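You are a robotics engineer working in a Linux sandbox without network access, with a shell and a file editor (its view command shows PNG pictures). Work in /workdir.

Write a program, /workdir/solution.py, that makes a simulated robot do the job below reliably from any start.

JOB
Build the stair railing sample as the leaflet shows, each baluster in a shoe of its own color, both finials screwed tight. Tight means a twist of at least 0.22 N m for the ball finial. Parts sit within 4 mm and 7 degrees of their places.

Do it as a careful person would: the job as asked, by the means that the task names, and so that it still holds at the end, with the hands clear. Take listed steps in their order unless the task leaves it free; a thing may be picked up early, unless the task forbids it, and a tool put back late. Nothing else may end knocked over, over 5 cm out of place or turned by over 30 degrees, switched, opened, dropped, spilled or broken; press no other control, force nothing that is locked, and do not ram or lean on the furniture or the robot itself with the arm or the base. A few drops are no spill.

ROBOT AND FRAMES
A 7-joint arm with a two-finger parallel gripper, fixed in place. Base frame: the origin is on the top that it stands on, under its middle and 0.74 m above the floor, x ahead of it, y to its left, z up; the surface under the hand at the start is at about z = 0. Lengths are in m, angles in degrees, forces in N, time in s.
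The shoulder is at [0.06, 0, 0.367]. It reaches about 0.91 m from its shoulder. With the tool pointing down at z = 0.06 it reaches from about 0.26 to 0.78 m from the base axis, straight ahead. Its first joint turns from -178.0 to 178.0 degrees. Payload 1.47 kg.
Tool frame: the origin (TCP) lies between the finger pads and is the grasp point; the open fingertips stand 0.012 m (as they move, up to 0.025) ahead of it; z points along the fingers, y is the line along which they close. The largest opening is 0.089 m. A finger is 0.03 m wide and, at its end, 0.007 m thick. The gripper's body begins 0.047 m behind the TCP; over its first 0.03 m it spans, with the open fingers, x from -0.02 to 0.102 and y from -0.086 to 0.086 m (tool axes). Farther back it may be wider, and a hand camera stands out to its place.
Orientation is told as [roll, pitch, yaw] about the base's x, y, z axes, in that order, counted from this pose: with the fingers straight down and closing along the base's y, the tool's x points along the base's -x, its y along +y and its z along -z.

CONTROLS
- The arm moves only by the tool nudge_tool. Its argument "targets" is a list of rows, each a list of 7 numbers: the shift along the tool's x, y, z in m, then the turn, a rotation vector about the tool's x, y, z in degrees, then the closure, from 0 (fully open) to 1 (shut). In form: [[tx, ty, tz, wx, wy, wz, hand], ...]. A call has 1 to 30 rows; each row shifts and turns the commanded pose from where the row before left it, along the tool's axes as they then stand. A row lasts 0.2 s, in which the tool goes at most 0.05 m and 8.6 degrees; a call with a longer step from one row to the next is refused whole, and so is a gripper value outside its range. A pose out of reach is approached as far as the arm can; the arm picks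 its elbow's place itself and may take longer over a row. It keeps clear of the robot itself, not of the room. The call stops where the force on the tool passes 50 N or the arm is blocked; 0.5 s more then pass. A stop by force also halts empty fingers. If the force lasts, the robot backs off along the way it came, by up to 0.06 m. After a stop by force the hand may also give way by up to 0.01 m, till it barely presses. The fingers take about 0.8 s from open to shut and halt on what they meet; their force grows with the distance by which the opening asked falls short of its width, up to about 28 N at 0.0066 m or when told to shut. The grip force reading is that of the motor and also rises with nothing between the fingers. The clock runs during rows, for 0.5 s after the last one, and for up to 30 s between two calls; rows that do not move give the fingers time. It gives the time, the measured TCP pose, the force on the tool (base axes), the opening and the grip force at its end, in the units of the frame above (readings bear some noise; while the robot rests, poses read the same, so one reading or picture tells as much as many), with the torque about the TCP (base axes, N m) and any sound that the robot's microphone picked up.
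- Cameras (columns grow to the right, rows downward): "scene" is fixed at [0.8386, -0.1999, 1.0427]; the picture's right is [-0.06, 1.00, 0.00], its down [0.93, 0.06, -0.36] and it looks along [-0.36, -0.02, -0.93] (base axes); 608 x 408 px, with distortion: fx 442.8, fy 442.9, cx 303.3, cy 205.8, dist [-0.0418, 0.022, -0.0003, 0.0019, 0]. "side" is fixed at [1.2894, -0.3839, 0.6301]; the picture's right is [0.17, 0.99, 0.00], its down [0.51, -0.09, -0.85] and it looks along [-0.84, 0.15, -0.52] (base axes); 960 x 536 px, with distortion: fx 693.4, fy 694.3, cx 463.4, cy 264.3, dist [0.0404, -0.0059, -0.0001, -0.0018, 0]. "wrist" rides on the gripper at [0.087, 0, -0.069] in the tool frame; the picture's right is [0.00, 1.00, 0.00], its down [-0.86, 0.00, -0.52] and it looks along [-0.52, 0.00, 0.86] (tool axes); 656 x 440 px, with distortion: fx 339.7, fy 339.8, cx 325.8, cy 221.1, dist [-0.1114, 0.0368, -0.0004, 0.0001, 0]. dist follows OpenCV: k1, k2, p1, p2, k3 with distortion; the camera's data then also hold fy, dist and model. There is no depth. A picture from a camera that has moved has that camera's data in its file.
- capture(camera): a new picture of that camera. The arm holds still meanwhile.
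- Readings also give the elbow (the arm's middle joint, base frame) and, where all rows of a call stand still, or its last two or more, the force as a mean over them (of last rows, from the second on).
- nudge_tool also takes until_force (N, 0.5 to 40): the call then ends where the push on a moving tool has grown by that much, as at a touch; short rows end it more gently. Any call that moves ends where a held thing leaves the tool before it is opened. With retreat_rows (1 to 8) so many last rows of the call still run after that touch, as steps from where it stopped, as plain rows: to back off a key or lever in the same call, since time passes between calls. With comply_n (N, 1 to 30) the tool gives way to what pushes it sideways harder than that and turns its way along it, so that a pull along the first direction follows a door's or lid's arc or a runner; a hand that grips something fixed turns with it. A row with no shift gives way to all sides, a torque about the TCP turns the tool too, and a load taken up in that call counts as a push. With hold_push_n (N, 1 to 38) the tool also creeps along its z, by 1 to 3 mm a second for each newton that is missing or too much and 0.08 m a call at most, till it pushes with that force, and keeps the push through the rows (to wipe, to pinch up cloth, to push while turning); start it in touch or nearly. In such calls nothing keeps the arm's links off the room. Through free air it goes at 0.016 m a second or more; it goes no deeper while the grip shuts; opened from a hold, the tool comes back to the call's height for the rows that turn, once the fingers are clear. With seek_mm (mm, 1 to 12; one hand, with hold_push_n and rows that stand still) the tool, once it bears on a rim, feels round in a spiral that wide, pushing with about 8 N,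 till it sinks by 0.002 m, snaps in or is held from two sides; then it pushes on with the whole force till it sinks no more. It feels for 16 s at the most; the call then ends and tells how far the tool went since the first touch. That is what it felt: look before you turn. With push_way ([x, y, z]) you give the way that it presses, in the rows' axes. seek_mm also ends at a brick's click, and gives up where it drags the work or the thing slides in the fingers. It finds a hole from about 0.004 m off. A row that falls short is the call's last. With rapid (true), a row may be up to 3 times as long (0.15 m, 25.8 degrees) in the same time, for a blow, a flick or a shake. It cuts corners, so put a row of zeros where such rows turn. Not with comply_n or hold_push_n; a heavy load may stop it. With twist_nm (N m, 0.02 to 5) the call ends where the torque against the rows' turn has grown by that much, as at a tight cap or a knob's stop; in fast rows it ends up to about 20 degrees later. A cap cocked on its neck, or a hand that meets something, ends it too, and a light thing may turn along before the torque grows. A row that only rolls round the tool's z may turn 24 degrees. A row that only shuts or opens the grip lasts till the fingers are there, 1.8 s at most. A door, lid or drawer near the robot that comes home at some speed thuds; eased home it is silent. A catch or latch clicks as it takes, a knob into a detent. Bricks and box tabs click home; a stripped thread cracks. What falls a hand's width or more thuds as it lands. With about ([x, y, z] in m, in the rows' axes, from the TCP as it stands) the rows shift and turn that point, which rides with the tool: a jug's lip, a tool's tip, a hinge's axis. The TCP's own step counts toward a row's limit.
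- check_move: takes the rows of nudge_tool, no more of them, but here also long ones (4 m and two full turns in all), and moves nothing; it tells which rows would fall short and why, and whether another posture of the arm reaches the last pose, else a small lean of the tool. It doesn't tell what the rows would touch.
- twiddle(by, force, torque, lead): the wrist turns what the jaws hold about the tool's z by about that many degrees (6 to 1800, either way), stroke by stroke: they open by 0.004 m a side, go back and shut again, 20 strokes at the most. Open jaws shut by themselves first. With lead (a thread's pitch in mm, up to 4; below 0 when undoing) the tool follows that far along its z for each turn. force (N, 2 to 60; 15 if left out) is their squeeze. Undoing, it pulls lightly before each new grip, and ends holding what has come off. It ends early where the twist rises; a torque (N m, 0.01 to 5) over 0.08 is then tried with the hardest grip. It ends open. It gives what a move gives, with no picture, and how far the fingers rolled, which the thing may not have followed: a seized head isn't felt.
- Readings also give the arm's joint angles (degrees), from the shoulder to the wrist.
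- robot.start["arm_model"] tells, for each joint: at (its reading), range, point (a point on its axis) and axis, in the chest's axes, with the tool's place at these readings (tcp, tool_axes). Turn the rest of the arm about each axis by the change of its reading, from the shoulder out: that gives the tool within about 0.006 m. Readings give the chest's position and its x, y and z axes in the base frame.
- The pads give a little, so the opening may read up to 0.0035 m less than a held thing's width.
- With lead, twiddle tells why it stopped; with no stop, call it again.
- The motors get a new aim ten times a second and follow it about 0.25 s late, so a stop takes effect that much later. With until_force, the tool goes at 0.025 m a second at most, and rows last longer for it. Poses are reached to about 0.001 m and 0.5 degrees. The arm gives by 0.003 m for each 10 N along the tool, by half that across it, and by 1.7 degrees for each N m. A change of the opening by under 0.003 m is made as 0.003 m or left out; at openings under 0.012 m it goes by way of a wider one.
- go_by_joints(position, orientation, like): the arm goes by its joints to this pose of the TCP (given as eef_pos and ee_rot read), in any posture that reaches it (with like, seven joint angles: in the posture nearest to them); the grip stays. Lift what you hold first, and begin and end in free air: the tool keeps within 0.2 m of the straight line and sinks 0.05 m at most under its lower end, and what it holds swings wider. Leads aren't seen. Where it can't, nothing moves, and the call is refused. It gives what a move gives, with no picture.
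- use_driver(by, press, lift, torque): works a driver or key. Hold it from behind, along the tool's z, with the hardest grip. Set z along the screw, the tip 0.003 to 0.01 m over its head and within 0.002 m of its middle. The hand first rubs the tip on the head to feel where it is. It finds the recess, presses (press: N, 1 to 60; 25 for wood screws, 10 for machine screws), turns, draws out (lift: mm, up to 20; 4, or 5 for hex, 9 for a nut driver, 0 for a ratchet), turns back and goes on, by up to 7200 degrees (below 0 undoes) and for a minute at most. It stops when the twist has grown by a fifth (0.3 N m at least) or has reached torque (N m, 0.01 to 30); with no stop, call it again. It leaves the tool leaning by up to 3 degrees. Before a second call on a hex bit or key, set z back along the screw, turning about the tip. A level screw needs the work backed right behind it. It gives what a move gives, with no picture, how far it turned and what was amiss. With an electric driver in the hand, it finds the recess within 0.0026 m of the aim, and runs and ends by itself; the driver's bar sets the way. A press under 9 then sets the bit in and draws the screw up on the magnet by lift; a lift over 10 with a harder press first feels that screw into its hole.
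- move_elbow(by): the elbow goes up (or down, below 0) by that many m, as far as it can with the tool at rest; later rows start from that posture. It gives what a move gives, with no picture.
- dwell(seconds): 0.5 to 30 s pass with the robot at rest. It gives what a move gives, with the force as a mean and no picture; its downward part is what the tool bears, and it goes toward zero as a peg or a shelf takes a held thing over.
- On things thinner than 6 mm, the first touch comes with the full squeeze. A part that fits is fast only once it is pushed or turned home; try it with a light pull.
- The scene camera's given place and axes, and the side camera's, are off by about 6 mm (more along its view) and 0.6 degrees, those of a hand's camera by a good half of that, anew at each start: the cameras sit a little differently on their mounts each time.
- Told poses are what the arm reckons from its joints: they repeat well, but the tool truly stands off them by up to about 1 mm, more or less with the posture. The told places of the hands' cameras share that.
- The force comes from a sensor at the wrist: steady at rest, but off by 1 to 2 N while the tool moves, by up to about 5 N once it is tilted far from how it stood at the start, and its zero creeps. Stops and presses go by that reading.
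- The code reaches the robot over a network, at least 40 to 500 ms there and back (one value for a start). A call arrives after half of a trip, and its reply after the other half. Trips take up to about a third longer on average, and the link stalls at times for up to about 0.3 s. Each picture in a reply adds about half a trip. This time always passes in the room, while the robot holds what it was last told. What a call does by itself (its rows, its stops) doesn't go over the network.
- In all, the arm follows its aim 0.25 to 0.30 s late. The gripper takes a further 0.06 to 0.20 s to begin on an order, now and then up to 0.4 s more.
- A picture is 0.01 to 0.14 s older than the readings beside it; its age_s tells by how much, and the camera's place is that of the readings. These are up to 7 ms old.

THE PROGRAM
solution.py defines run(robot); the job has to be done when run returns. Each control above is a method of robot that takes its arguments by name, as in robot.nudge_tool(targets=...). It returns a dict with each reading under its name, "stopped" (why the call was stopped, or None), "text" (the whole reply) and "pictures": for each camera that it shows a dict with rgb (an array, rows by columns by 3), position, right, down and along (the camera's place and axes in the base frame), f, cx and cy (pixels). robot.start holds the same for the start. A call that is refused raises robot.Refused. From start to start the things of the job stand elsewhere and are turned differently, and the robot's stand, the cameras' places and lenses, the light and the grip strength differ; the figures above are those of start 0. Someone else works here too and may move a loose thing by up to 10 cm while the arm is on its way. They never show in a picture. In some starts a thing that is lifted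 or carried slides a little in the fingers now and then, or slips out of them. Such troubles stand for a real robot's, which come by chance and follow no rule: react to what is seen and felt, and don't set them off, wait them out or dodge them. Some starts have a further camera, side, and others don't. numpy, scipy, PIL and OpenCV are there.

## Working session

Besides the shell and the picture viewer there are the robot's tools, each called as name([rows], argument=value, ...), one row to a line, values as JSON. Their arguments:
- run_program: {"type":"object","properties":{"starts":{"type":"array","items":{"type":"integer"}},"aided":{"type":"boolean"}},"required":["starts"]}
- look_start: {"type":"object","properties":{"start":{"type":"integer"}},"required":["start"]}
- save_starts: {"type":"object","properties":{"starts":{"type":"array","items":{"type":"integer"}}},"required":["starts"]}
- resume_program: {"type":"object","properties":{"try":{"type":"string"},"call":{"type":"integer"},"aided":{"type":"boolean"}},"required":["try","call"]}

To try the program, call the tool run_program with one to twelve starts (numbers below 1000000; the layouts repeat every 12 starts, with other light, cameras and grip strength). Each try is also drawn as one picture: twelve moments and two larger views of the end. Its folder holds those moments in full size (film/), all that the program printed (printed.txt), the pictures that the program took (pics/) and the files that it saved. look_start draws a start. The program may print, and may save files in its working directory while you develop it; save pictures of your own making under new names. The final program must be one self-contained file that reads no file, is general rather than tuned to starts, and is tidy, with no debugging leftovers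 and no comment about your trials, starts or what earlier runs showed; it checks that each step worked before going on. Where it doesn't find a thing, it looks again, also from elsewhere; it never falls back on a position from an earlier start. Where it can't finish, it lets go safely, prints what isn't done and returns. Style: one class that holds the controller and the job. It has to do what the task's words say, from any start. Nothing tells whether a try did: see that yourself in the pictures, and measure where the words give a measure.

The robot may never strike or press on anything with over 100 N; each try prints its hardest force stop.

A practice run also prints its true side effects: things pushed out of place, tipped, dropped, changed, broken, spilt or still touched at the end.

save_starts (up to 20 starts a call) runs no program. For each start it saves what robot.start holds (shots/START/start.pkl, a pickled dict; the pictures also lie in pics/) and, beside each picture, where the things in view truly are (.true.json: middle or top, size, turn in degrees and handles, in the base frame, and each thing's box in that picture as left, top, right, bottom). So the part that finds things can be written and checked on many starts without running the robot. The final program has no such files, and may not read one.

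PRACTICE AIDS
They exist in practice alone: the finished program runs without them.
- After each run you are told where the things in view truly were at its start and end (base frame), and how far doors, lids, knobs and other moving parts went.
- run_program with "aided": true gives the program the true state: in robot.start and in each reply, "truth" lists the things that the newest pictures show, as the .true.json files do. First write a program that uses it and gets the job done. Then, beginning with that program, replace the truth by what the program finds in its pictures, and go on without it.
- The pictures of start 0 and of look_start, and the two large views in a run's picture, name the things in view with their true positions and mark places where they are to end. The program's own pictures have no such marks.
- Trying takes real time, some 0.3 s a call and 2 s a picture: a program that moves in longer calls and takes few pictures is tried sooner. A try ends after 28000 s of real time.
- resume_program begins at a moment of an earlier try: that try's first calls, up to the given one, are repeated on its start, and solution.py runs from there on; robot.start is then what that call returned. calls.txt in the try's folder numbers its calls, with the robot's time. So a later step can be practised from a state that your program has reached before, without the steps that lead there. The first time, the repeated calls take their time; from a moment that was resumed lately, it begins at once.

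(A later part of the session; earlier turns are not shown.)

```bash
cd /workdir/dev; cat parts/50_vision.py
```

```text
# ---------------------------------------------------------------- what the things look like

def loft(rings, sides=4, x=0.0, y=0.0):
    """A surface through rings (half length, half width, height[, twist]) listed up the outside."""
    rings = np.array([(*ring, 0)[:4] for ring in rings], float)
    angle = (np.arange(sides + 1) + 0.5) * 2 * np.pi / sides
    corners = np.c_[np.cos(angle), np.sin(angle)] * (np.sqrt(2) if sides == 4 else 1)
    return carry(shift(x, y, rings[:, 2]) @ turn(2, rings[:, 3]),
                 np.dstack([corners * rings[:, None, :2], np.zeros((len(rings), sides + 1))]))


def even(*rings):
    """Rings as long as they are wide, from (half width, height) in mm."""
    return [(half / 1000, half / 1000, z / 1000, *wind) for half, z, *wind in rings]


def rounded(half_x, half_y, z, radius, angles):
    return [(half_x - radius * (1 - np.cos(a)), half_y - radius * (1 - np.cos(a)), z + radius * np.sin(a))
            for a in np.radians(angles)]


def sampled(colored, plain, spacing):
    """Edge points with the normals of both faces, points of the colored faces, and all triangles.

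    The spacing (mm, for each axis) is wider along a long thing, so that its ends count as much as its sides.
    """
    edges, triangles = [], []
    for mesh in colored + plain:
        a, b, c, d = mesh[:-1, :-1], mesh[:-1, 1:], mesh[1:, 1:], mesh[1:, :-1]
        normals = unit(np.cross(c - a, d - b))
        triangles.append(np.concatenate([np.stack(t, 2).reshape(-1, 3, 3) for t in ((a, b, c), (a, c, d))]))
        for crease in ((a[1:], b[1:], normals[:-1], normals[1:]), (a, d, np.roll(normals, 1, 1), normals)):
            for start, end, one, other in np.stack(crease, 2).reshape(-1, 4, 3):
                count = int(np.ceil(norm(1000 * (end - start) / spacing) - 0.3)) if one @ other < 0.9995 else 0
                edges += [(start + (end - start) * (k + 1) / (count + 1), one, other) for k in range(count)]
    rng = np.random.default_rng(0)
    skin = np.concatenate(triangles[:len(colored)])
    areas = np.cross(skin[:, 1] - skin[:, 0], skin[:, 2] - skin[:, 0])
    picks = rng.choice(len(skin), 160, p=norm(areas, axis=1) / norm(areas, axis=1).sum())
    faces = np.einsum("nk,nkd->nd", rng.dirichlet([2, 2, 2], len(picks)), skin[picks])
    return SimpleNamespace(edges=rng.permutation(np.array(edges)), faces=np.stack([faces, unit(areas[picks])], 1),
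                           triangles=np.concatenate(triangles))


def build_shapes():
    arc = np.linspace(0, 90, 5)
    slab = [(0.175, 0.055, 0.004)] + rounded(0.175, 0.055, 0.025, 0.005, arc) + [(0.17, 0.02, TREAD_TOP)]
    pockets = [loft(even((27, 30), (15.5, 30), (15.5, 27), (6.6, 27), (6.6, 10)), x=x) for x in POCKETS]
    posts = [loft(rings, sides, x) for x in (-POST_X, POST_X) for rings, sides in (
        (even((20, 65), (20, 155), (19, 156), (0, 156)), 4), (even((4, 156), (4, 194)), 16))]
    shoe = even((6.6, 0), (15, 0), (15, 12.5), (10.5, 20), (8.5, 20), (6.6, 18), (6.6, 0), (15, 0))
    twisted = even((0, -78, -180), (6, -78, -180), *[(6, z, 4.5 * z) for z in np.arange(-40, 41, 2.5)],
                   (6, 78, 180), (0, 78, 180))
    half = [(11.5, 4.5), (6.5, 12.5), (8.2, 15), (8.2, 19), (6, 22), (6, 78), (0, 78)]
    knuckle = even(*[(w, -z) for w, z in half[::-1]], *half)
    rail = ([(0.165, 0, 0)] + rounded(0.17, 0.024, 0.005, 0.005, arc - 90)
            + rounded(0.17, 0.024, 0.023, 0.005, arc) + [(0.165, 0.006, RAIL_HEIGHT)])
    bores = [loft(even((7, 28), (4.6, 28), (4.6, 0), (7, 0)), 12, x) for x in (-POST_X, POST_X)]
    ball = [(18 * np.cos(a), 29 + 18 * np.sin(a)) for a in np.radians(np.linspace(-54, 90, 13))]
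    finial = even((0, 0), (17, 0), (17, 10.5), *ball)
    battens = [loft([(0.1, 0.007, 0), (0.1, 0.007, 0.011), (0.1, 0, 0.011)], y=y) for y in (-0.055, 0.055)]
    ties = [loft([(0.006, 0.048, 0), (0.006, 0.048, 0.004), (0, 0.048, 0.004)], x=x) for x in (-0.05, 0.05)]
    board = carry(shift(0, -0.029, 0.1325) @ turn(0, LEAFLET_SLOPE),
                  loft([(0.21, 0.1485, -0.003), (0.21, 0.1485, 0), (0.19, 0.13, 0)]))
    top = loft([(*TABLE_HALF, -0.002), (*TABLE_HALF, 0), (*(TABLE_HALF - 0.1), 0)])
    return {"tread": sampled([loft(slab)], pockets + posts, 5), "shoe": sampled([loft(shoe)], [], 2.5),
            "twisted": sampled([loft(twisted)], [], (1.6, 1.6, 4)),
            "knuckle": sampled([loft(knuckle)], [], (1.6, 1.6, 4)),
            "rail": sampled([loft(rail)], bores, (14, 2, 3)), "finial": sampled([loft(finial, 24)], [], 5),
            "rest": sampled(battens + ties, [], (7, 4, 4)), "leaflet": sampled([board], [], 15),
            "table": sampled([top], [], 20)}


SHAPES = build_shapes()

# How each thing can lie on a flat top, the degrees through which its heading ranges, and how unusual that is.
RESTING = {
    "leaflet": [(shift(), 70, 0)], "tread": [(shift(), 180, 0)], "rest": [(shift(), 180, 0)],
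    "rail": [(shift(), 180, 0)],
    "shoe": [(shift(), 90, 0), (shift(z=SHOE_HEIGHT) @ turn(0, 180), 90, 0.15),
             (shift(0, 0.008, 0.015) @ turn(0, 90), 360, 0.15)],
    "twisted": [(shift(z=0.018) @ turn(0, 90), 180, 0), (shift(z=0.0085) @ turn(0, 90), 180, 0.1)],
    "knuckle": [(shift(z=0.018) @ turn(0, 90), 180, 0), (shift(z=0.0115) @ turn(0, 90), 180, 0.1)],
    "finial": [(shift(0, 0.024, 0.017) @ turn(0, 88), 360, 0), (shift(), 1, 0.05)],
}


# ---------------------------------------------------------------- pictures

def tints(rgb, cast=None):
    """Log red/green, log green/blue and log brightness, counted from the grey of the table."""
    light = np.log(cv2.GaussianBlur(rgb.astype(np.float32), (0, 0), 0.7) + 6)
    tint = np.dstack([light[..., 0] - light[..., 1], light[..., 1] - light[..., 2], light.mean(2)])
    pixels = cv2.blur(tint, (9, 9))[::4, ::4].reshape(-1, 3)
    pixels = pixels[pixels[:, 2] > np.median(pixels[:, 2]) - 0.45]
    warmth = pixels[:, 0] + pixels[:, 1]
    grey = np.median(pixels[warmth < np.percentile(warmth, 20)], 0)
    if cast is not None:
        grey[:2] = cast
    return tint - grey, grey[:2]


def ramp(value, low, high):
    return np.clip((value - low) / (high - low), 0, 1)


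def color_map(view, name):
    """How much each pixel looks like this thing, from 0 to 1."""
    color = name.split()[0] if name.split()[0] in COLORS + ("table", "leaflet") else "wood"
    if color not in view.colors:
        view.colors[color] = color_share(view.tint, color)
    return view.colors[color]


def color_share(tint, color):
    red, yellow, light = np.moveaxis(tint, 2, 0)
    strength, hue = np.hypot(red, yellow), np.degrees(np.arctan2(yellow, red))
    vivid = ramp(strength, 0.2, 0.32)
    if color == "black":
        return ramp(light, -0.5, -0.9) * ramp(strength, 0.3, 0.2)
    if color == "silver":
        ground = cv2.morphologyEx(cv2.blur(light, (5, 5)), cv2.MORPH_OPEN, np.ones((45, 45)))
        return ramp(strength, 0.22, 0.12) * ramp(light, -0.8, -0.5) * (0.45 + 0.55 * ramp(light - ground, 0.08, 0.25))
    if color == "gold":
        return vivid * ramp(hue, 60, 68)
    if color == "copper":
        return vivid * ramp(hue, 49, 43)
    if color == "table":
        return ramp(red + yellow, 0.15, 0.07) * ramp(np.abs(light), 0.6, 0.4)
    if color == "leaflet":
        print_marks = ramp(np.abs(light - cv2.blur(light, (5, 5))), 0.025, 0.06)
        return np.maximum(ramp(cv2.blur(print_marks, (11, 11)), 0.05, 0.3) * ramp(light, -0.3, 0), ramp(light, 0.2, 0.5))
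    return ramp(strength, 0.16, 0.28) * ramp(hue, 42, 47) * ramp(hue, 68, 62)


def whole_picture(rgb):
    return np.pad(np.ones(np.subtract(rgb.shape[:2], 2), np.uint8), 1)


def make_view(picture, blockers, mount=np.eye(4), cast=None):
    """A picture with its camera, its edge maps, and a mask without the robot (spheres in the base frame)."""
    rgb = cv2.GaussianBlur(picture["rgb"].astype(np.float32), (0, 0), 0.6)
    dx, dy = (cv2.Sobel(rgb, cv2.CV_32F, *order, scale=1 / 8) for order in ((1, 0), (0, 1)))
    xx, xy, yy = (dx * dx).mean(2), (dx * dy).mean(2), (dy * dy).mean(2)
    view = SimpleNamespace(
        rgb=rgb, grain=cv2.GaussianBlur(np.dstack([xx - yy, 2 * xy]) / (xx + yy + 12)[..., None], (0, 0), 0.8),
        camera=pose(np.array([picture[axis] for axis in ("right", "down", "along")]).T, picture["position"]) @ mount,
        focal=np.array([picture["f"], picture.get("fy", picture["f"])]), colors={},
        centre=np.array([picture["cx"], picture["cy"]]), dist=picture.get("dist", [0] * 5), open=whole_picture(rgb))
    view.tint, view.cast = tints(picture["rgb"], cast)
    for *middle, radius in blockers:
        depth = (middle - view.camera[:3, 3]) @ view.camera[:3, 2]
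        if depth > radius + 0.01:
            ball = project(view, middle + radius * unit(grid(*[[-1, -0.4, 0.4, 1]] * 3)))
            cv2.fillConvexPoly(view.open, cv2.convexHull(np.int32(ball)), 0)
    view.open = cv2.erode(view.open, np.ones((7, 7), np.uint8))
    return view


def project(view, points, camera=None):
    camera = view.camera if camera is None else camera
    local = (points - camera[:3, 3]) @ camera[:3, :3]
    depth = np.maximum(local[..., 2], 1e-4)
    x, y = np.clip(local[..., 0] / depth, -1.6, 1.6), np.clip(local[..., 1] / depth, -1.6, 1.6)
    k1, k2, p1, p2, k3 = view.dist
    r2 = x * x + y * y
    stretch = 1 + r2 * (k1 + r2 * (k2 + r2 * k3)) + 2 * (p1 * y + p2 * x)
    return np.stack([x * stretch + p2 * r2, y * stretch + p1 * r2], -1) * view.focal + view.centre


def read(image, pixels):
    return image[np.clip(pixels[..., 1] + 0.5, 0, image.shape[0] - 1).astype(int),
                 np.clip(pixels[..., 0] + 0.5, 0, image.shape[1] - 1).astype(int)]


def hidden(eyes, points, solids):
    """Whether a solid stands between eye and point."""
    points, eyes = np.broadcast_arrays(points, eyes)
    starts, ways = np.float32(points.reshape(-1, 3).T), np.float32((eyes - points).reshape(-1, 3).T)
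    blocked = np.zeros(starts.shape[1], bool)
    for frame, half, radius in zip(np.float32(solids[0]), np.float32(solids[1]), np.float32(solids[2])):
        pace = 1 / (frame[:3, :3].T @ ways + 1e-9)
        middle, spread = frame[:3, :3].T @ (frame[:3, 3:] - starts) * pace, (half + 0.8 * radius)[:, None] * abs(pace)
        enter, leave = (middle - spread).max(0), (middle + spread).min(0)
        blocked |= (enter < leave) & (leave > 0.015) & (enter < 1)
    return blocked.reshape(points.shape[:-1])


def self_hidden(shape, eye, points):
    """Whether a thing's own surface hides points of it, all in its frame."""
    corner, one, other = shape.triangles[:, 0], *np.moveaxis(shape.triangles[:, 1:] - shape.triangles[:, :1], 1, 0)
    rays, start = unit(points - eye), eye - corner
    scale = rays @ np.cross(other, one).T
    scale[np.abs(scale) < 1e-14] = 1e-14
    u, v = rays @ np.cross(other, start).T / scale, rays @ np.cross(start, one).T / scale
    reach = (other * np.cross(start, one)).sum(1) / scale
    short = (reach > 0) & (reach < norm(points - eye, axis=1)[:, None] - 0.004)
    return ((u > 0) & (v > 0) & (u + v < 1) & short).any(1)


def outline(edges, eyes):
    """For each eye: which edges show, which of them are silhouettes, and the way across each."""
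    point, one, other = edges[:, 0], edges[:, 1], edges[:, 2]
    sight = unit(eyes[..., None, :] - point)
    front, behind = dot(sight, one) > 0, dot(sight, other) > 0
    sharp, outward = dot(one, other) < 0.9, one + other
    across = np.cross(np.where(sharp[:, None], np.cross(one, other), np.cross(sight, outward)), sight)
    across = unit(across) * np.where(dot(across, outward) < 0, -1, 1)[..., None]
    return (front != behind) | (sharp & front), front != behind, across


def thinned(shape, count):
    """The shape with so few samples that about this many edge points show at once."""
    showing = outline(shape.edges, np.array([0.11, 0.23, 0.4]))[0].mean()
    return SimpleNamespace(edges=shape.edges[:int(count / showing)], faces=shape.faces[:count])


def in_view(view, points, solids):
    """The pixels of these points, and whether each of them shows."""
    pixels = project(view, points)
    return pixels, read(view.open, pixels) * (solids is None or ~hidden(view.camera[:3, 3], points, solids))


def ripple(view, frames, solids):
    """For each pose of a twisted bar: how much of the shading along it follows the twist, and the points seen."""
    along = np.arange(-0.0375, 0.04, 0.005)
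    side = unit(np.cross(frames[:, :3, 2], frames[:, :3, 3] - view.camera[:3, 3]))[:, None]
    lines = np.stack([carry(frames, along[:, None] * EZ) + off * side for off in (-0.005, -0.002, 0.002, 0.005)], 1)
    pixels, seen = in_view(view, lines, solids)
    light, count = read(view.tint[..., 2], pixels) * seen, seen.sum(2)
    light = light - seen * (light.sum(2) / np.maximum(count, 1))[..., None]
    wave = 2 * np.abs(light @ np.exp(2j * np.pi * along / TWIST_PERIOD)) ** 2 / np.maximum(count, 12)
    return count, (wave.sum(1) / ((light ** 2).sum((1, 2)) + 0.06))[:, None]


def evidence(view, name, frames, shape, solids):
    """For each pose: sums and counts for edges that agree, color inside and outside, a twist, and edges in view."""
    color, eyes = color_map(view, name), carry(inv(frames), view.camera[None, :3, 3])[:, 0]
    shown, rim, across = outline(shape.edges, eyes)
    (at, seen), (spots, lit) = (in_view(view, carry(frames, part[:, 0]), solids) for part in (shape.edges, shape.faces))
    normal = unit(project(view, carry(frames, shape.edges[:, 0] + 1e-4 * across)) - at)
    seen, lit = seen * shown, lit * (dot(eyes[:, None] - shape.faces[:, 0], shape.faces[:, 1]) > 0)
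    pattern = ripple(view, frames, solids) if kind_of(name) == "twisted" else (lit, 0)
    grain, (nx, ny) = read(view.grain, at), np.moveaxis(normal, -1, 0)
    aligned = grain[..., 0] * (nx * nx - ny * ny) + grain[..., 1] * 2 * nx * ny
    return np.array([((weights * values).sum(1), weights.sum(1)) for weights, values in (
        (seen, aligned), (lit, read(color, spots)), (seen * rim, read(color, at + 4 * normal)), pattern, (shown, seen))])


def agreement(views, name, frames, shapes, solids):
    """For each pose of a thing: how well it explains the pictures (about 1.5 if it does), its share in view,
    and how surely it is more than a patch of that color."""
    sums, share, fitted = np.zeros((5, 2, len(frames))), np.zeros(len(frames)), len(frames) == 1
    for view, shape in zip(views, shapes):
        size, middles = np.array(view.open.shape[::-1]), frames[:, :3, 3]
        inside = np.flatnonzero((np.abs(project(view, middles) - size / 2) < size * (9 if fitted else 0.75)).all(1))
        for part in np.array_split(inside, len(inside) // 500 + 1):
            found = evidence(view, name, frames[part], shape, solids)
            sums[..., part] += found / np.maximum(norm(middles[part] - view.camera[:3, 3], axis=1), 0.2) ** 2
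            share[part] = np.maximum(share[part], found[4, 0] / (found[4, 1] + 1))
    edges, inner, outer, pattern, _ = sums[:, 0] / (sums[:, 1] + 5)
    agreed = 1.5 * edges + inner - 0.7 * outer
    if kind_of(name) == "twisted":
        return agreed + edges + 0.3 * pattern, share, ramp(pattern, 0.05, 0.55)
    small = kind_of(name) in ("shoe", "finial")
    return agreed, share, ramp(edges, 0.1, 0.45) if fitted and small else np.ones(len(frames))


def likeness(agreed, share, distinct):
    """In a search, an agreement counts in full only for a distinct thing that is mostly in view."""
    return agreed * np.minimum(share / 0.7, 1) * distinct


def search(score, spots, lying, step, degrees):
    """The pose that scores best, from each way of lying at each spot, narrowed down in rounds."""
    places, lying = np.repeat(spots, len(lying), 0), np.tile(lying, (len(spots), 1, 1))
    scores = score(pose(None, places) @ lying, 30)
    rng = np.random.default_rng(0)
    for keep, reach in ((150, 0.5), (40, 0.35), (20, 0.2), (10, 0.1)):
        best = np.repeat(np.argsort(-scores)[:keep], 10)
        jitter = reach * rng.normal(size=(len(best), 3)) * (np.arange(len(best)) % 10 > 0)[:, None]
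        places, lying = places[best] + jitter * [step, step, 0], turn(2, degrees * jitter[:, 2]) @ lying[best]
        scores = score(pose(None, places) @ lying, 100)
    best = np.argmax(scores)
    return pose(None, places[best]) @ lying[best]


def find_table(views):
    """The table's frame, with y towards the wall: grey ends at its front and ends, and goes on at its back."""
    half_x, half_y = TABLE_HALF
    rim = np.array([(x, -half_y, 0, 0, -1, 0) for x in np.linspace(-0.55, 0.55, 12)]
                   + [(side * half_x, y, 0, side, 0, 0) for side in (-1, 1) for y in np.linspace(-0.3, 0.2, 6)])
    back = np.array([(x, half_y + 0.06, 0) for x in np.linspace(-0.55, 0.55, 12)])

    def score(frames, count):
        total = 0
        for view in views:
            grey = (color_map(view, "table") - 0.5) * view.open
            for width in (0.05,) if count < 50 else (0.008, 0.025, 0.06):
                inner, outer = (read(grey, project(view, carry(frames, rim[:, :3] + way * rim[:, 3:])))
                                for way in (-width, width))
                total = total + np.minimum(inner, -outer).sum(1) + 0.3 * (inner - outer).sum(1)
            total = total + 0.3 * read(grey, project(view, carry(frames, back))).sum(1)
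        return total

    spots = np.c_[grid(*[np.arange(-0.7, 0.71, 0.05)] * 2), np.zeros(29 * 29)]
    return search(score, spots, turn(2, np.arange(0, 360, 6)), 0.05, 6)


def edge_offsets(view, at, normal, reach):
    """How far along its normal each point lies from a strong edge nearby, and that edge's weight."""
    steps = np.arange(-reach - 1, reach + 1.01, 0.25)
    lines = np.float32([(at + side * normal[:, ::-1] * [-1, 1])[:, None] + steps[:, None] * normal[:, None]
                        for side in (-0.7, 0, 0.7)])
    profile = np.mean([cv2.remap(view.rgb, line[..., 0], line[..., 1], cv2.INTER_CUBIC) for line in lines], 0)
    slope, steps = norm(profile[:, 4:] - profile[:, :-4], axis=2), steps[3:-3]
    before, here, after = slope[:, :-2], slope[:, 1:-1], slope[:, 2:]
    peaks = np.where((here >= before) & (here >= after), here, 0)
    best = np.arange(len(at)), (np.sqrt(peaks) * np.exp(-0.5 * (steps / reach) ** 2)).argmax(1)
    bend = np.minimum(before[best] - 2 * here[best] + after[best], -1e-6)
    return steps[best[1]] + 0.25 * np.clip(0.5 * (before[best] - after[best]) / bend, -1, 1), ramp(peaks[best], 3, 15)


def fit(views, name, frame, about, slack, solids, mount_slack=np.zeros(6), reaches=(5, 3, 2, 1.5, 1.5)):
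    """Lays a thing's edges on those in the pictures.

    The thing may shift along and turn about the axes of `about` by some `slack`, and the camera
    on its mount by some `mount_slack`. Returns the thing's pose and the mount's correction.
    """
    shape, scale, values = SHAPES[kind_of(name)], np.r_[slack, mount_slack], np.zeros(12)

    def poses(values):
        return about @ twist(values[:6] * scale[:6]) @ inv(about) @ frame, twist(values[6:] * scale[6:])

    for reach in reaches:
        now, mount = poses(values)
        rows, offsets, weights = [np.eye(12)], [-values], [np.ones(12)]
        for view in views:
            camera = view.camera @ mount
            eye = carry(inv(now), camera[None, :3, 3])[0]
            shown, _, across = outline(shape.edges, eye)
            points, across = shape.edges[shown, 0], across[shown]
            at = project(view, carry(now, points), camera)
            normal = unit(project(view, carry(now, points + 1e-4 * across), camera) - at)
            good = (read(view.open, at + reach * normal) * read(view.open, at - reach * normal) > 0)
            good &= ~hidden(camera[:3, 3], carry(now, points), solids) & ~self_hidden(shape, eye, points)
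            if not good.any():
                continue
            points, at, normal = points[good], at[good], normal[good]
            moved = [poses(values + 1e-3 * change) for change in np.eye(12)]
            rows.append(np.stack([((project(view, carry(thing, points), view.camera @ seat) - at) * normal).sum(1)
                                  for thing, seat in moved], 1) * 1e3)
            offset, weight = edge_offsets(view, at, normal, reach)
            offsets.append(offset)
            weights.append(weight)
        rows, offsets, weights = np.vstack(rows), np.concatenate(offsets), np.concatenate(weights)
        change = np.zeros(12)
        for tolerance in reach * np.array([1, 0.6, 0.4, 0.3, 0.3]):
            trust = weights / (1 + ((offsets - rows @ change) / tolerance) ** 2)
            trust[:12] = 1
            change = np.linalg.solve(rows.T * trust @ rows, rows.T * trust @ offsets)
        values = values + change
    return poses(values)


# For each kind: the spacing of the search, the height of its colored middle, and that patch's radius.
SEARCH = {"leaflet": (0.02, 0.13, 0.1), "tread": (0.012, 0.03, 0.045),
          "rail": (0.012, 0.025, 0.02), "rest": (0.008, 0.01, 0.065), "twisted": (0.006, 0.018, 0.006),
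          "knuckle": (0.006, 0.018, 0.008), "shoe": (0.005, 0.012, 0.012), "finial": (0.006, 0.018, 0.014)}
# How far a fit may shift and turn a thing that lies on a top, is held, or is seen from close by.
ON_TOP = np.array([0.004, 0.004, 0, 0, 0, 0.06])
IN_HAND = np.array([0.002, 0.0005, 0.002, 0.005, 0.03, 0.005])
CLOSE_BY = np.array([0.003, 0.003, 0.001, 0.012, 0.012, 0.02])
# How far a held thing is sought from where it last sat: across and along the line of sight, and in degrees.
SLIDES = {"shoe": (0.007, 0.004, 30), "finial": (0.007, 0.004, 25), "rail": (0, 0, 15)}


def middle_of(name, frame):
    return pose(None, carry(frame, SOLIDS[kind_of(name)][:1, :3])[0])


def match(views, name, frame, solids):
    """The agreement and share in view of a thing in one pose, without the parts that it hides itself."""
    shape, shapes = SHAPES[kind_of(name)], []
    for view in views:
        eye = carry(inv(frame), view.camera[None, :3, 3])[0]
        edges = shape.edges[outline(shape.edges, eye)[0]]
        shapes.append(SimpleNamespace(edges=edges[~self_hidden(shape, eye, edges[:, 0])],
                                      faces=shape.faces[~self_hidden(shape, eye, shape.faces[:, 0])]))
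    return np.ravel(agreement(views, name, frame[None], shapes, solids))


def uncovered(view, solids):
    """The view without the parts that these solids cover."""
    mask = view.open.copy()
    for frame, half, radius in zip(*solids):
        corners = carry(frame, grid(*[np.linspace(-1, 1, 4)] * 3) * (half + 0.8 * radius))
        corners = corners[(corners - view.camera[:3, 3]) @ view.camera[:3, 2] > 0.03]
        if len(corners):
            cv2.fillConvexPoly(mask, cv2.convexHull(np.int32(project(view, corners))), 0)
    return SimpleNamespace(**{**vars(view), "open": mask})


def detect(views, name, spots, solids, restings):
    """Seeks a thing, lying in one of these ways, at the spots that show its color. Returns likeness and pose."""
    kind, masked = kind_of(name), [uncovered(view, solids) for view in views]
    step, height, radius = SEARCH[kind]
    patch = np.c_[radius * grid(*[np.linspace(-0.8, 0.8, 5)] * 2), np.full(25, height)]
    if len(spots) > 300:
        colored, seen = np.zeros((2, len(spots)))
        for view in masked:
            pixels = project(view, spots[:, None] + patch)
            shown = read(view.open, pixels)
            colored, seen = colored + (read(color_map(view, name), pixels) * shown).sum(1), seen + shown.sum(1)
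        share = colored / (seen + 5)
        spots = spots[np.argsort(-share)[:min((share > 0.1).sum(), 1500 if kind == "shoe" else 500)]]
    else:
        masked = views
    shapes = {count: [thinned(SHAPES[kind], count)] * len(views) for count in (30, 100)}
    degrees = min(np.degrees(1.3 * step / np.abs(shapes[30][0].faces[:, 0]).max()), 20)
    core = thing_spheres(kind, np.eye(4))

    def score(frames, count):
        if count == 30:
            return likeness(*agreement(masked, name, frames, shapes[count], None))
        overlapping = clearance(frames, core, solids, 0) < -0.003
        return likeness(*agreement(views, name, frames, shapes[count], solids)) - overlapping

    found = [(0, None)]
    for resting, span, doubt in restings if len(spots) else ():
        frame = search(score, spots, turn(2, np.arange(-span / 2, span / 2, degrees)) @ resting, step, degrees)
        frame = fit(views, name, frame, middle_of(name, frame), ON_TOP * step / 0.006, solids)[0]
        found.append((likeness(*match(views, name, frame, solids)) - doubt, frame))
    return max(found, key=lambda one: one[0])


def detect_held(view, name, frame, tool, solids):
    """Where a held thing's edges show, which was last at this frame but may have slid between the fingers."""
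    views = [SimpleNamespace(**{**vars(view), "open": whole_picture(view.rgb), "tint": 0 * view.tint, "colors": {}})]
    kind, middle = kind_of(name), middle_of(name, frame)[:3, 3]
    across = unit(np.cross(tool[:3, 1], middle - view.camera[:3, 3]))
    about = pose(np.c_[across, tool[:3, 1], np.cross(across, tool[:3, 1])], middle)
    x, z, angle = np.unique(grid(np.linspace(-1, 1, 29), [-1, 0, 1], np.linspace(-1, 1, 21)) * SLIDES[kind], axis=0).T
    frames = about @ shift(x, 0, z) @ turn(1, angle) @ inv(about) @ frame
    doubt = 0.09 + 0.009 * np.abs(angle)
    best = np.argmax(agreement(views, name, frames, [thinned(SHAPES[kind], 100)], solids)[0] - doubt)
    found = [fit(views, name, start, about, IN_HAND, solids)[0] for start in (frame, frames[best])]
    stayed, slid = (match(views, name, one, solids)[0] for one in found)
    return found[int(slid > stayed + doubt[best])]


def detect_tip(views, name, frame, tool):
    """Where a held bar hangs, which may have swung: between these pictures, only what lies past its tip changes."""
    view = views[-1]
    pivot = min(carry(frame, np.outer([-0.068, 0.068], EZ)), key=lambda point: norm(point - tool[:3, 3]))
    about = pose(tool[:3, :3], pivot)
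    frames = about @ turn(1, np.arange(-12, 30, 0.2)) @ inv(about) @ frame
    last_rows = project(view, carry(frames, SHAPES[kind_of(name)].edges[:, 0]))[..., 1].max(1)
    column = int(project(view, pivot)[0])
    change = np.ptp([one.rgb[:, column - 4:column + 5] for one in views], axis=0).mean((1, 2))
    changed = np.flatnonzero(np.convolve(change > 28, np.ones(4), "valid") == 4)
    changed = changed[(changed > last_rows.min() - 3) & (changed < last_rows.max())]
    if not len(changed):
        return frame
    row = changed[0] - 1.5 + np.argmax(np.diff(change[changed[0] - 2:changed[0] + 5]))
    if row < last_rows.min() + 3:
        raise RuntimeError(f"the {name} has swung far in the fingers")
    return frames[np.argmax(last_rows < row)]
```

```bash
cd /workdir/dev; cat parts/60_control.py parts/65_find.py
```

```text
# ---------------------------------------------------------------- the controller and the job

SURE, SEEN, LIKELY = 1.2, 0.7, 0.45    # likenesses: beyond doubt, enough from close by, worth a closer look
EASY = 13                              # the cost up to which a grip is used as it is
TIGHT = 0.33                           # N m, well above the twist that the job asks for
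ROOM = 0.0015                          # m, the least gap that a grip leaves to other things
HEADROOM = 0.85                        # m, the hand stays below the room's cameras
STILL = np.zeros(6)
# For each kind: from how far above its place it is lowered by feel, and how far above it counts as seated.
SEATS = {"shoe": (0.006, 0.0013), "twisted": (0.041, 0.01), "knuckle": (0.041, 0.01), "rail": (0.043, 0.0025),
         "finial": (0.015, 0.0093)}
# For each kind: the ways in which it may be set down on the table, the best first.
STAGES = {kind: [RESTING[kind][way][0] for way in ways] for kind, ways in (
    ("shoe", (0, 2)), ("twisted", (1,)), ("knuckle", (1,)), ("rail", (0,)), ("finial", (1, 0)))}


class RailingBuilder:
    """Keeps track of the things, drives the arm among them, and builds the railing step by step.

    A step that does not work raises RuntimeError; the job then gets clear, looks again and repeats it.
    """

    def __init__(self, robot):
        self.robot = robot
        self.rng = np.random.default_rng(0)
        self.things = {"stand": np.eye(4)}
        self.placed, self.rest_stops, self.tread_start = [], [], None
        self.held, self.hold, self.sighted = None, None, None
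        self.views, self.cells, self.unseen = [], None, None
        self.closure, self.width = 0.0, 0.0
        self.mount, self.mount_doubt, self.cast = np.eye(4), 0.005, None
        self.note(robot.start)
        self.view = self.wrist_view(robot.start["pictures"]["wrist"])
        self.eye = inv(self.tool) @ self.view.camera

    # ------------------------------------------------------------ moving

    def note(self, reply):
        """Takes in the readings of a reply. Returns why the call was stopped, if it was."""
        self.opening, self.joints = reply["opening"], np.radians(reply["joint angles"])
        self.tool = pose(Rotation.from_euler("xyz", reply["ee_rot"], degrees=True).as_matrix() @ DOWN[:3, :3],
                         reply["eef_pos"])
        return reply["stopped"]

    def nudge(self, rows, **options):
        return self.note(self.robot.nudge_tool(
            targets=[[*map(float, row), float(self.closure)] for row in rows], **options))

    def glide(self, *targets, pace=0.02, **options):
        """Straight moves of the tool through these poses. Returns why the arm stopped, if it did."""
        rows, here = [], self.tool
        for target in targets:
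            distance, angle = gap(here, target)
            count = int(max(distance / pace, angle / (250 * pace))) + 1
            frames = [blend(here, target, k / count) for k in range(count + 1)]
            rows += [untwist(inv(a) @ b) * [1, 1, 1, *[180 / np.pi] * 3] for a, b in zip(frames, frames[1:])]
            here = target
        rows += [] if options else [STILL]
        for start in range(0, len(rows), 30):
            stopped = self.nudge(rows[start:start + 30], **options)
            if stopped:
                return stopped
        return None

    def settle(self, target):
        """Brings the tool to a pose nearby, as exactly as the arm can."""
        for share in (1, 0.7, 0.6):
            distance, angle = gap(self.tool, target)
            if (distance > 0.0005 or angle > 0.3) and self.glide(blend(self.tool, target, share), pace=0.015):
                raise RuntimeError("the arm was stopped")
        if gap(self.tool, target)[0] > 0.003:
            raise RuntimeError("the arm fell short")

    def press(self, force, rows, **options):
        """Lets the tool creep downwards till it pushes with this force."""
        self.nudge([STILL] * rows, hold_push_n=force, push_way=(-self.tool[2, :3]).tolist(), **options)

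    def slipped(self):
        return self.held and self.opening < self.width - 0.007

    def set_opening(self, opening):
        closure = float(np.clip(1 - opening / FULL_OPENING, 0, 1))
        if abs(closure - self.closure) > 0.005:
            self.closure = closure
            self.nudge([STILL])

    def others(self, *names):
        return {name: frame for name, frame in self.things.items() if name not in names}

    def load(self):
        """The spheres of the hand and of what it holds."""
        hand = hand_spheres(self.opening)
        return np.vstack([hand, thing_spheres(kind_of(self.held), self.hold)]) if self.held else hand

    def way_to(self, goal):
        """The stops of a clear way to a posture, which keeps what is held over the table where it can."""
        load, solids, table = self.load(), solids_of(self.things), inv(self.things["table"])

        def room(joints, over_table):
            tools, links = forward(joints)
            heights = tools[:, 2, :3] @ load[:, :3].T + tools[:, 2, 3:]
            least = np.min([clearance(tools, load, solids), arm_clearance(links, self.things, load),
                            0.45 * (heights - load[:, 3]).min(1), HEADROOM - heights.max(1)], 0)
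            inside = (TABLE_HALF - np.abs((table @ tools)[:, :2, 3])).min(1)
            return np.minimum(least, 0.4 * inside) if over_table else least

        for over_table in (True, False) if self.held else (False,):
            stops = route(self.joints, goal, lambda joints: room(joints, over_table), self.rng, self.held)
            if stops:
                return stops
        return None

    def go(self, goal):
        """Goes to a posture, planning anew where the arm leaves the way. Tells whether it got there."""
        for _ in range(4):
            stops = self.way_to(goal)
            if not stops:
                break
            kept = all(self.swing(start, end) for start, end in zip([self.joints] + stops, stops))
            if kept or np.less(gap(self.tool, forward(goal)[0]), [0.01, 3]).all():
                self.nudge([STILL])
                return True
        return False

    def swing(self, start, end):
        """A straight joint move, in halves where it is too curved for one call. Tells whether the arm kept to it.

        A part is carried slowly, since one that slipped out would roll on at the speed of the hand.
        """
        tools, span = forward(np.linspace(start, end, 5)[1:])[0], np.abs(end - start).max()
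        angles = Rotation.from_matrix(tools[-1, :3, :3] @ DOWN[:3, :3].T).as_euler("xyz", degrees=True)
        if near_chord(start, end) and (span < 0.6 or not self.held):
            stopped = self.glide(*tools, pace=0.016) if self.held else None
            try:
                if not stopped and np.abs(self.joints - end).max() > (0.06 if self.held else 0.002):
                    stopped = self.note(self.robot.go_by_joints(
                        position=tools[-1, :3, 3].tolist(), orientation=angles.tolist(), like=np.degrees(end).tolist()))
            except self.robot.Refused:
                if span > 0.25 and not self.held:
                    return self.swing(start, (start + end) / 2) and self.swing((start + end) / 2, end)
                stopped = self.glide(tools[-1])
            if self.slipped() or stopped and "robot's body" not in stopped:
                raise RuntimeError("the arm was stopped on its way")
            return not stopped and np.abs(self.joints - end).max() < 0.5
        return self.swing(start, (start + end) / 2) and self.swing((start + end) / 2, end)

    # ------------------------------------------------------------ seeing

    def hand_outline(self, margin):
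        hand = hand_spheres(self.opening)
        return np.c_[carry(self.tool, hand[:, :3]), hand[:, 3] + margin]

    def wrist_view(self, picture):
        return make_view(picture, self.hand_outline(self.mount_doubt), self.mount, self.cast)

    def room_view(self, picture):
        links = forward(self.joints)[1]
        arm = [(*carry(links[int(link)], np.array([middle]))[0], radius) for link, *middle, radius in ARM]
        return make_view(picture, np.vstack([self.hand_outline(0.01), arm, thing_spheres("stand", np.eye(4))]))

    def capture(self):
        self.view = self.wrist_view(self.robot.capture(camera="wrist")["pictures"]["wrist"])
        return self.view

    def screens(self, *names):
        """The solids that may hide these things."""
        things = self.others("table", *names)
        if self.held in names:
            side = shift(0, self.width / 2, fingertip(self.opening))
            things.update({"left finger": self.tool @ side, "right finger": self.tool @ turn(2, 180) @ side})
        elif self.held:
            things[self.held] = self.tool @ self.hold
        return solids_of(things)

    def in_sight(self, cameras, points, solids):
        """Which points each of these places of the hand camera would show."""
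        frame = cv2.erode(self.view.open, np.ones((41, 41), np.uint8))
        sight = points - cameras[:, None, :3, 3]
        pixels = project(self.view, carry(inv(cameras), points), np.eye(4))
        return ((read(frame, pixels) > 0) & (dot(sight, sight) < 0.56 ** 2) & (unit(sight)[..., 2] < -0.55)
                & ~hidden(cameras[:, None, :3, 3], points, solids))

    def look(self, points, weights, distance, names=(), unlike=(), normals=None):
        """Takes a picture from a place nearby that shows the most of these points, unlike earlier views."""
        count = 500
        targets = points[self.rng.choice(len(points), count, p=weights / weights.sum())]
        if np.ptp(points, axis=0).max() < distance:
            targets[:] = np.average(points, 0, weights)
        azimuth, roll = self.rng.uniform(0, 360, (2, count))
        cameras = (pose(None, targets) @ turn(2, azimuth) @ turn(1, 180 - self.rng.uniform(0, 50, count))
                   @ turn(2, roll) @ turn(0, -6) @ shift(z=-distance * self.rng.uniform(0.9, 1.3, count)))
        tools = cameras @ inv(self.eye)
        free = clearance(tools, self.load(), solids_of(self.things)) > 0.025
        cameras, tools = cameras[free], tools[free]
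        facing = 1 if normals is None else np.abs(dot(unit(cameras[:, None, :3, 3] - points), normals))
        shown = facing * self.in_sight(cameras, points, self.screens(*names)) @ weights
        cost = 12 * (1 - shown / shown.max(initial=1e-9))
        for view in unlike:
            cost += 2 * np.maximum(np.einsum("nij,ij->n", cameras[:, :3, :3], view.camera[:3, :3]) - 1, 0)
        for batch in np.array_split(np.argsort(cost), 4):
            index, joints, strain = ways(tools[batch, None], self.things, self.load(), 100)
            total = cost[batch[index]] + strain + 1.5 * travel(joints, self.joints)
            if len(index) and self.go(joints[np.argmin(total)]):
                break
        return self.capture()

    def look_at(self, name, frame, unlike=()):
        faces = SHAPES[kind_of(name)].faces[:40]
        points, normals = carry(frame, faces[:, 0]), faces[:, 1] @ frame[:3, :3].T
        distance = max(0.2, 1.1 * norm(np.ptp(points, axis=0)))
        return self.look(points, np.ones(40), distance, [name], unlike, normals if name in BARS else None)

    def refit(self, name, frame, slack):
        """Fits a thing to the latest picture. Returns its agreement, its share in view and its pose."""
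        solids = self.screens(name)
        frame = fit([self.view], name, frame, middle_of(name, frame), slack, solids, reaches=(7, 4, 3, 2, 1.5, 1.5))[0]
        return *match([self.view], name, frame, solids)[:2], frame

    def set_frame(self, name, frame):
        """Notes where a thing is; the parts that are built in follow the tread."""
        self.things[name] = frame
        if "tread" in self.things:
            self.things.update({part: self.things["tread"] @ PLACES[part] for part in self.placed})

    # ------------------------------------------------------------ finding

    def spots(self, step, margin, *names):
        """Places on the table, this far from its edges, where nothing else is known to be."""
        cells = grid(*[np.arange(margin - half, half - margin, step) for half in TABLE_HALF])
        spots = carry(self.things["table"], np.c_[cells, np.zeros(len(cells))]) * [1, 1, 0]
        for box in zip(*solids_of(self.others("table", "rest", *names))):
            spots = spots[box_distance(spots + 0.012 * EZ, *box) > 0.006]
        return spots

    def search_anew(self, centre, spread):
        """Drops the pictures taken so far, and expects what is sought within about this spread of a place."""
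        cells = self.spots(0.03, 0.03, "tread", *self.placed) + 0.015 * EZ
        if "tread" in self.things:
            cells[(np.abs(carry(inv(self.things["tread"]), cells)) < SOLIDS["tread"][0, 3:6] + EZ).all(1), 2] = 0.04
        self.views, self.cells = [], cells[norm(cells[:, :2] - SHOULDER[:2], axis=1) < 0.92]
        self.unseen = 1 / (1 + (norm(self.cells[:, :2] - centre[:2], axis=1) / spread) ** 4)

    def scan(self):
        """Adds a picture of the part of the table that has been seen the least."""
        self.views.append(self.look(self.cells, self.unseen, 0.38))
        self.unseen[self.in_sight(self.view.camera[None], self.cells, self.screens())[0]] *= 0.03

    def guess(self, name, views, spots, ways):
        """The likeness and pose of a thing at the best of these spots, lying in one of its commonest ways."""
        kind, solids, found = kind_of(name), self.screens(name), (0, None)
        if name in BARS and "rest" in self.things:
            across = carry(self.things["rest"], grid(np.arange(-0.09, 0.091, 0.006), [-0.008, 0, 0.008], [0]))
            across = across[norm(across[:, None] - spots[::5], axis=2).min(1, initial=1) < 0.02]
            found = detect(views, name, across, solids, [(turn(2, heading(self.things["rest"])) @ RESTING[kind][0][0], 20, 0)])
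        if found[0] < SURE:
            facing = turn(2, heading(self.things["table"]))
            restings = [(facing @ frame, span, doubt) for frame, span, doubt in RESTING[kind][:ways]]
            found = max(found, detect(views, name, spots, solids, restings), key=lambda one: one[0])
        return found

    def find(self, name, ways=1):
        """Seeks a thing in the pictures so far, and looks again from nearer or elsewhere till it is sure."""
        step = SEARCH[kind_of(name)][0]
        spots = self.spots(step, 0.02, name)
        if ways > 1 and name in PLACES:
            top = grid(np.arange(-0.12, 0.121, step), np.arange(-0.05, 0.051, step), [TREAD_TOP])
            spots = np.vstack([spots, carry(self.things["tread"], top)])
        for attempt in range(10):
            if attempt or not self.views:
                self.scan()
            score, frame = self.guess(name, self.views[-12:], spots, ways + attempt // 2)
            self.trace("guess", name, score, frame if frame is None else frame[:3, 3])
            if score > LIKELY and (score < SURE or ways > 1):
                near = norm(spots[:, :2] - frame[:2, 3], axis=1) < 4 * step
                self.views.append(self.look_at(name, frame, self.views[-1:]))
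                score, frame = self.guess(name, [self.view], spots[near], 3)
                self.trace("close", name, score, frame if frame is None else frame[:3, 3])
                spots = spots[~near] if score < LIKELY else spots
            if score > max(SEEN, 1 - 0.06 * attempt):
                return self.set_frame(name, frame)
        raise RuntimeError(f"the {name} is not to be found")

    def lose(self, name, place):
        """Forgets a thing that is no longer where it was; the search for it will begin around a place."""
        self.things.pop(name, None)
        self.search_anew(place, 0.12)

    def lose_around(self, name, place):
        """Forgets a thing, and the loose parts near a place too, since they may have been knocked."""
        for part, frame in self.others(*self.placed).items():
            if part in PLACES and norm(frame[:2, 3] - place[:2]) < 0.13:
                del self.things[part]
        self.lose(name, place)

    def calibrate(self):
        """Learns from views of the tread how the hand camera sits on its mount, and its color cast."""
        tread, views = self.things["tread"], []
        points = carry(tread, grid(np.linspace(-0.11, 0.11, 8), [-0.05, 0, 0.05], [TREAD_TOP + 0.002]))
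        for _ in range(4):
            views.append(self.look(points, np.ones(len(points)), 0.24, unlike=views))
        self.views += views
        self.things["tread"], change = fit(self.views, "tread", tread, tread, ON_TOP, self.screens("tread"),
                                           [0.004] * 3 + [0.008] * 3, (10, 7, 5, 3, 2, 1.5, 1.5))
        self.mount, self.eye, self.mount_doubt = self.mount @ change, self.eye @ change, 0.002
        self.cast = np.median([view.cast for view in self.views], 0)
        for view in self.views:
            view.tint[..., :2] += view.cast - self.cast
            view.camera, view.colors = view.camera @ change, {}
        self.trace("calibrated", untwist(self.mount), match(views, "tread", self.things["tread"], self.screens("tread"))[0])

    def survey(self):
        """Finds the table and all that is on it. Till the tread's posts are known, the hand stays above them."""
        scene = self.room_view(self.robot.start["pictures"]["scene"])
        table = find_table([scene]) @ shift(y=-0.035)
        self.things["table"] = shift(z=STUD_TOP) @ table
        self.search_anew(table[:3, 3], 2.0)
        self.views = [scene]
        self.find("leaflet")
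        self.views = [self.view]
        for _ in range(3):
            self.scan()
        self.find("tread")
        self.things["table"] = table
        self.calibrate()
        for _ in range(2):
            self.scan()
        table = find_table(self.views + [scene])
        table = fit(self.views, "table", table, table, [0.02, 0.02, 0, 0, 0, 0.03], self.screens(),
                    reaches=(20, 12, 7, 4, 2, 2))[0]
        self.things["table"], self.tread_start = table @ shift(y=-0.012), self.things["tread"]
        self.find_missing(1)

    def find_missing(self, ways):
        """Finds the things whose places are not known, the plainest ones first."""
        for name in ["tread", "rail", "gold bar", "copper bar", "rest", "black bar", "silver bar", *SHOES, *FINIALS]:
            if name not in self.things and name != self.held:
                self.find(name, ways)
```

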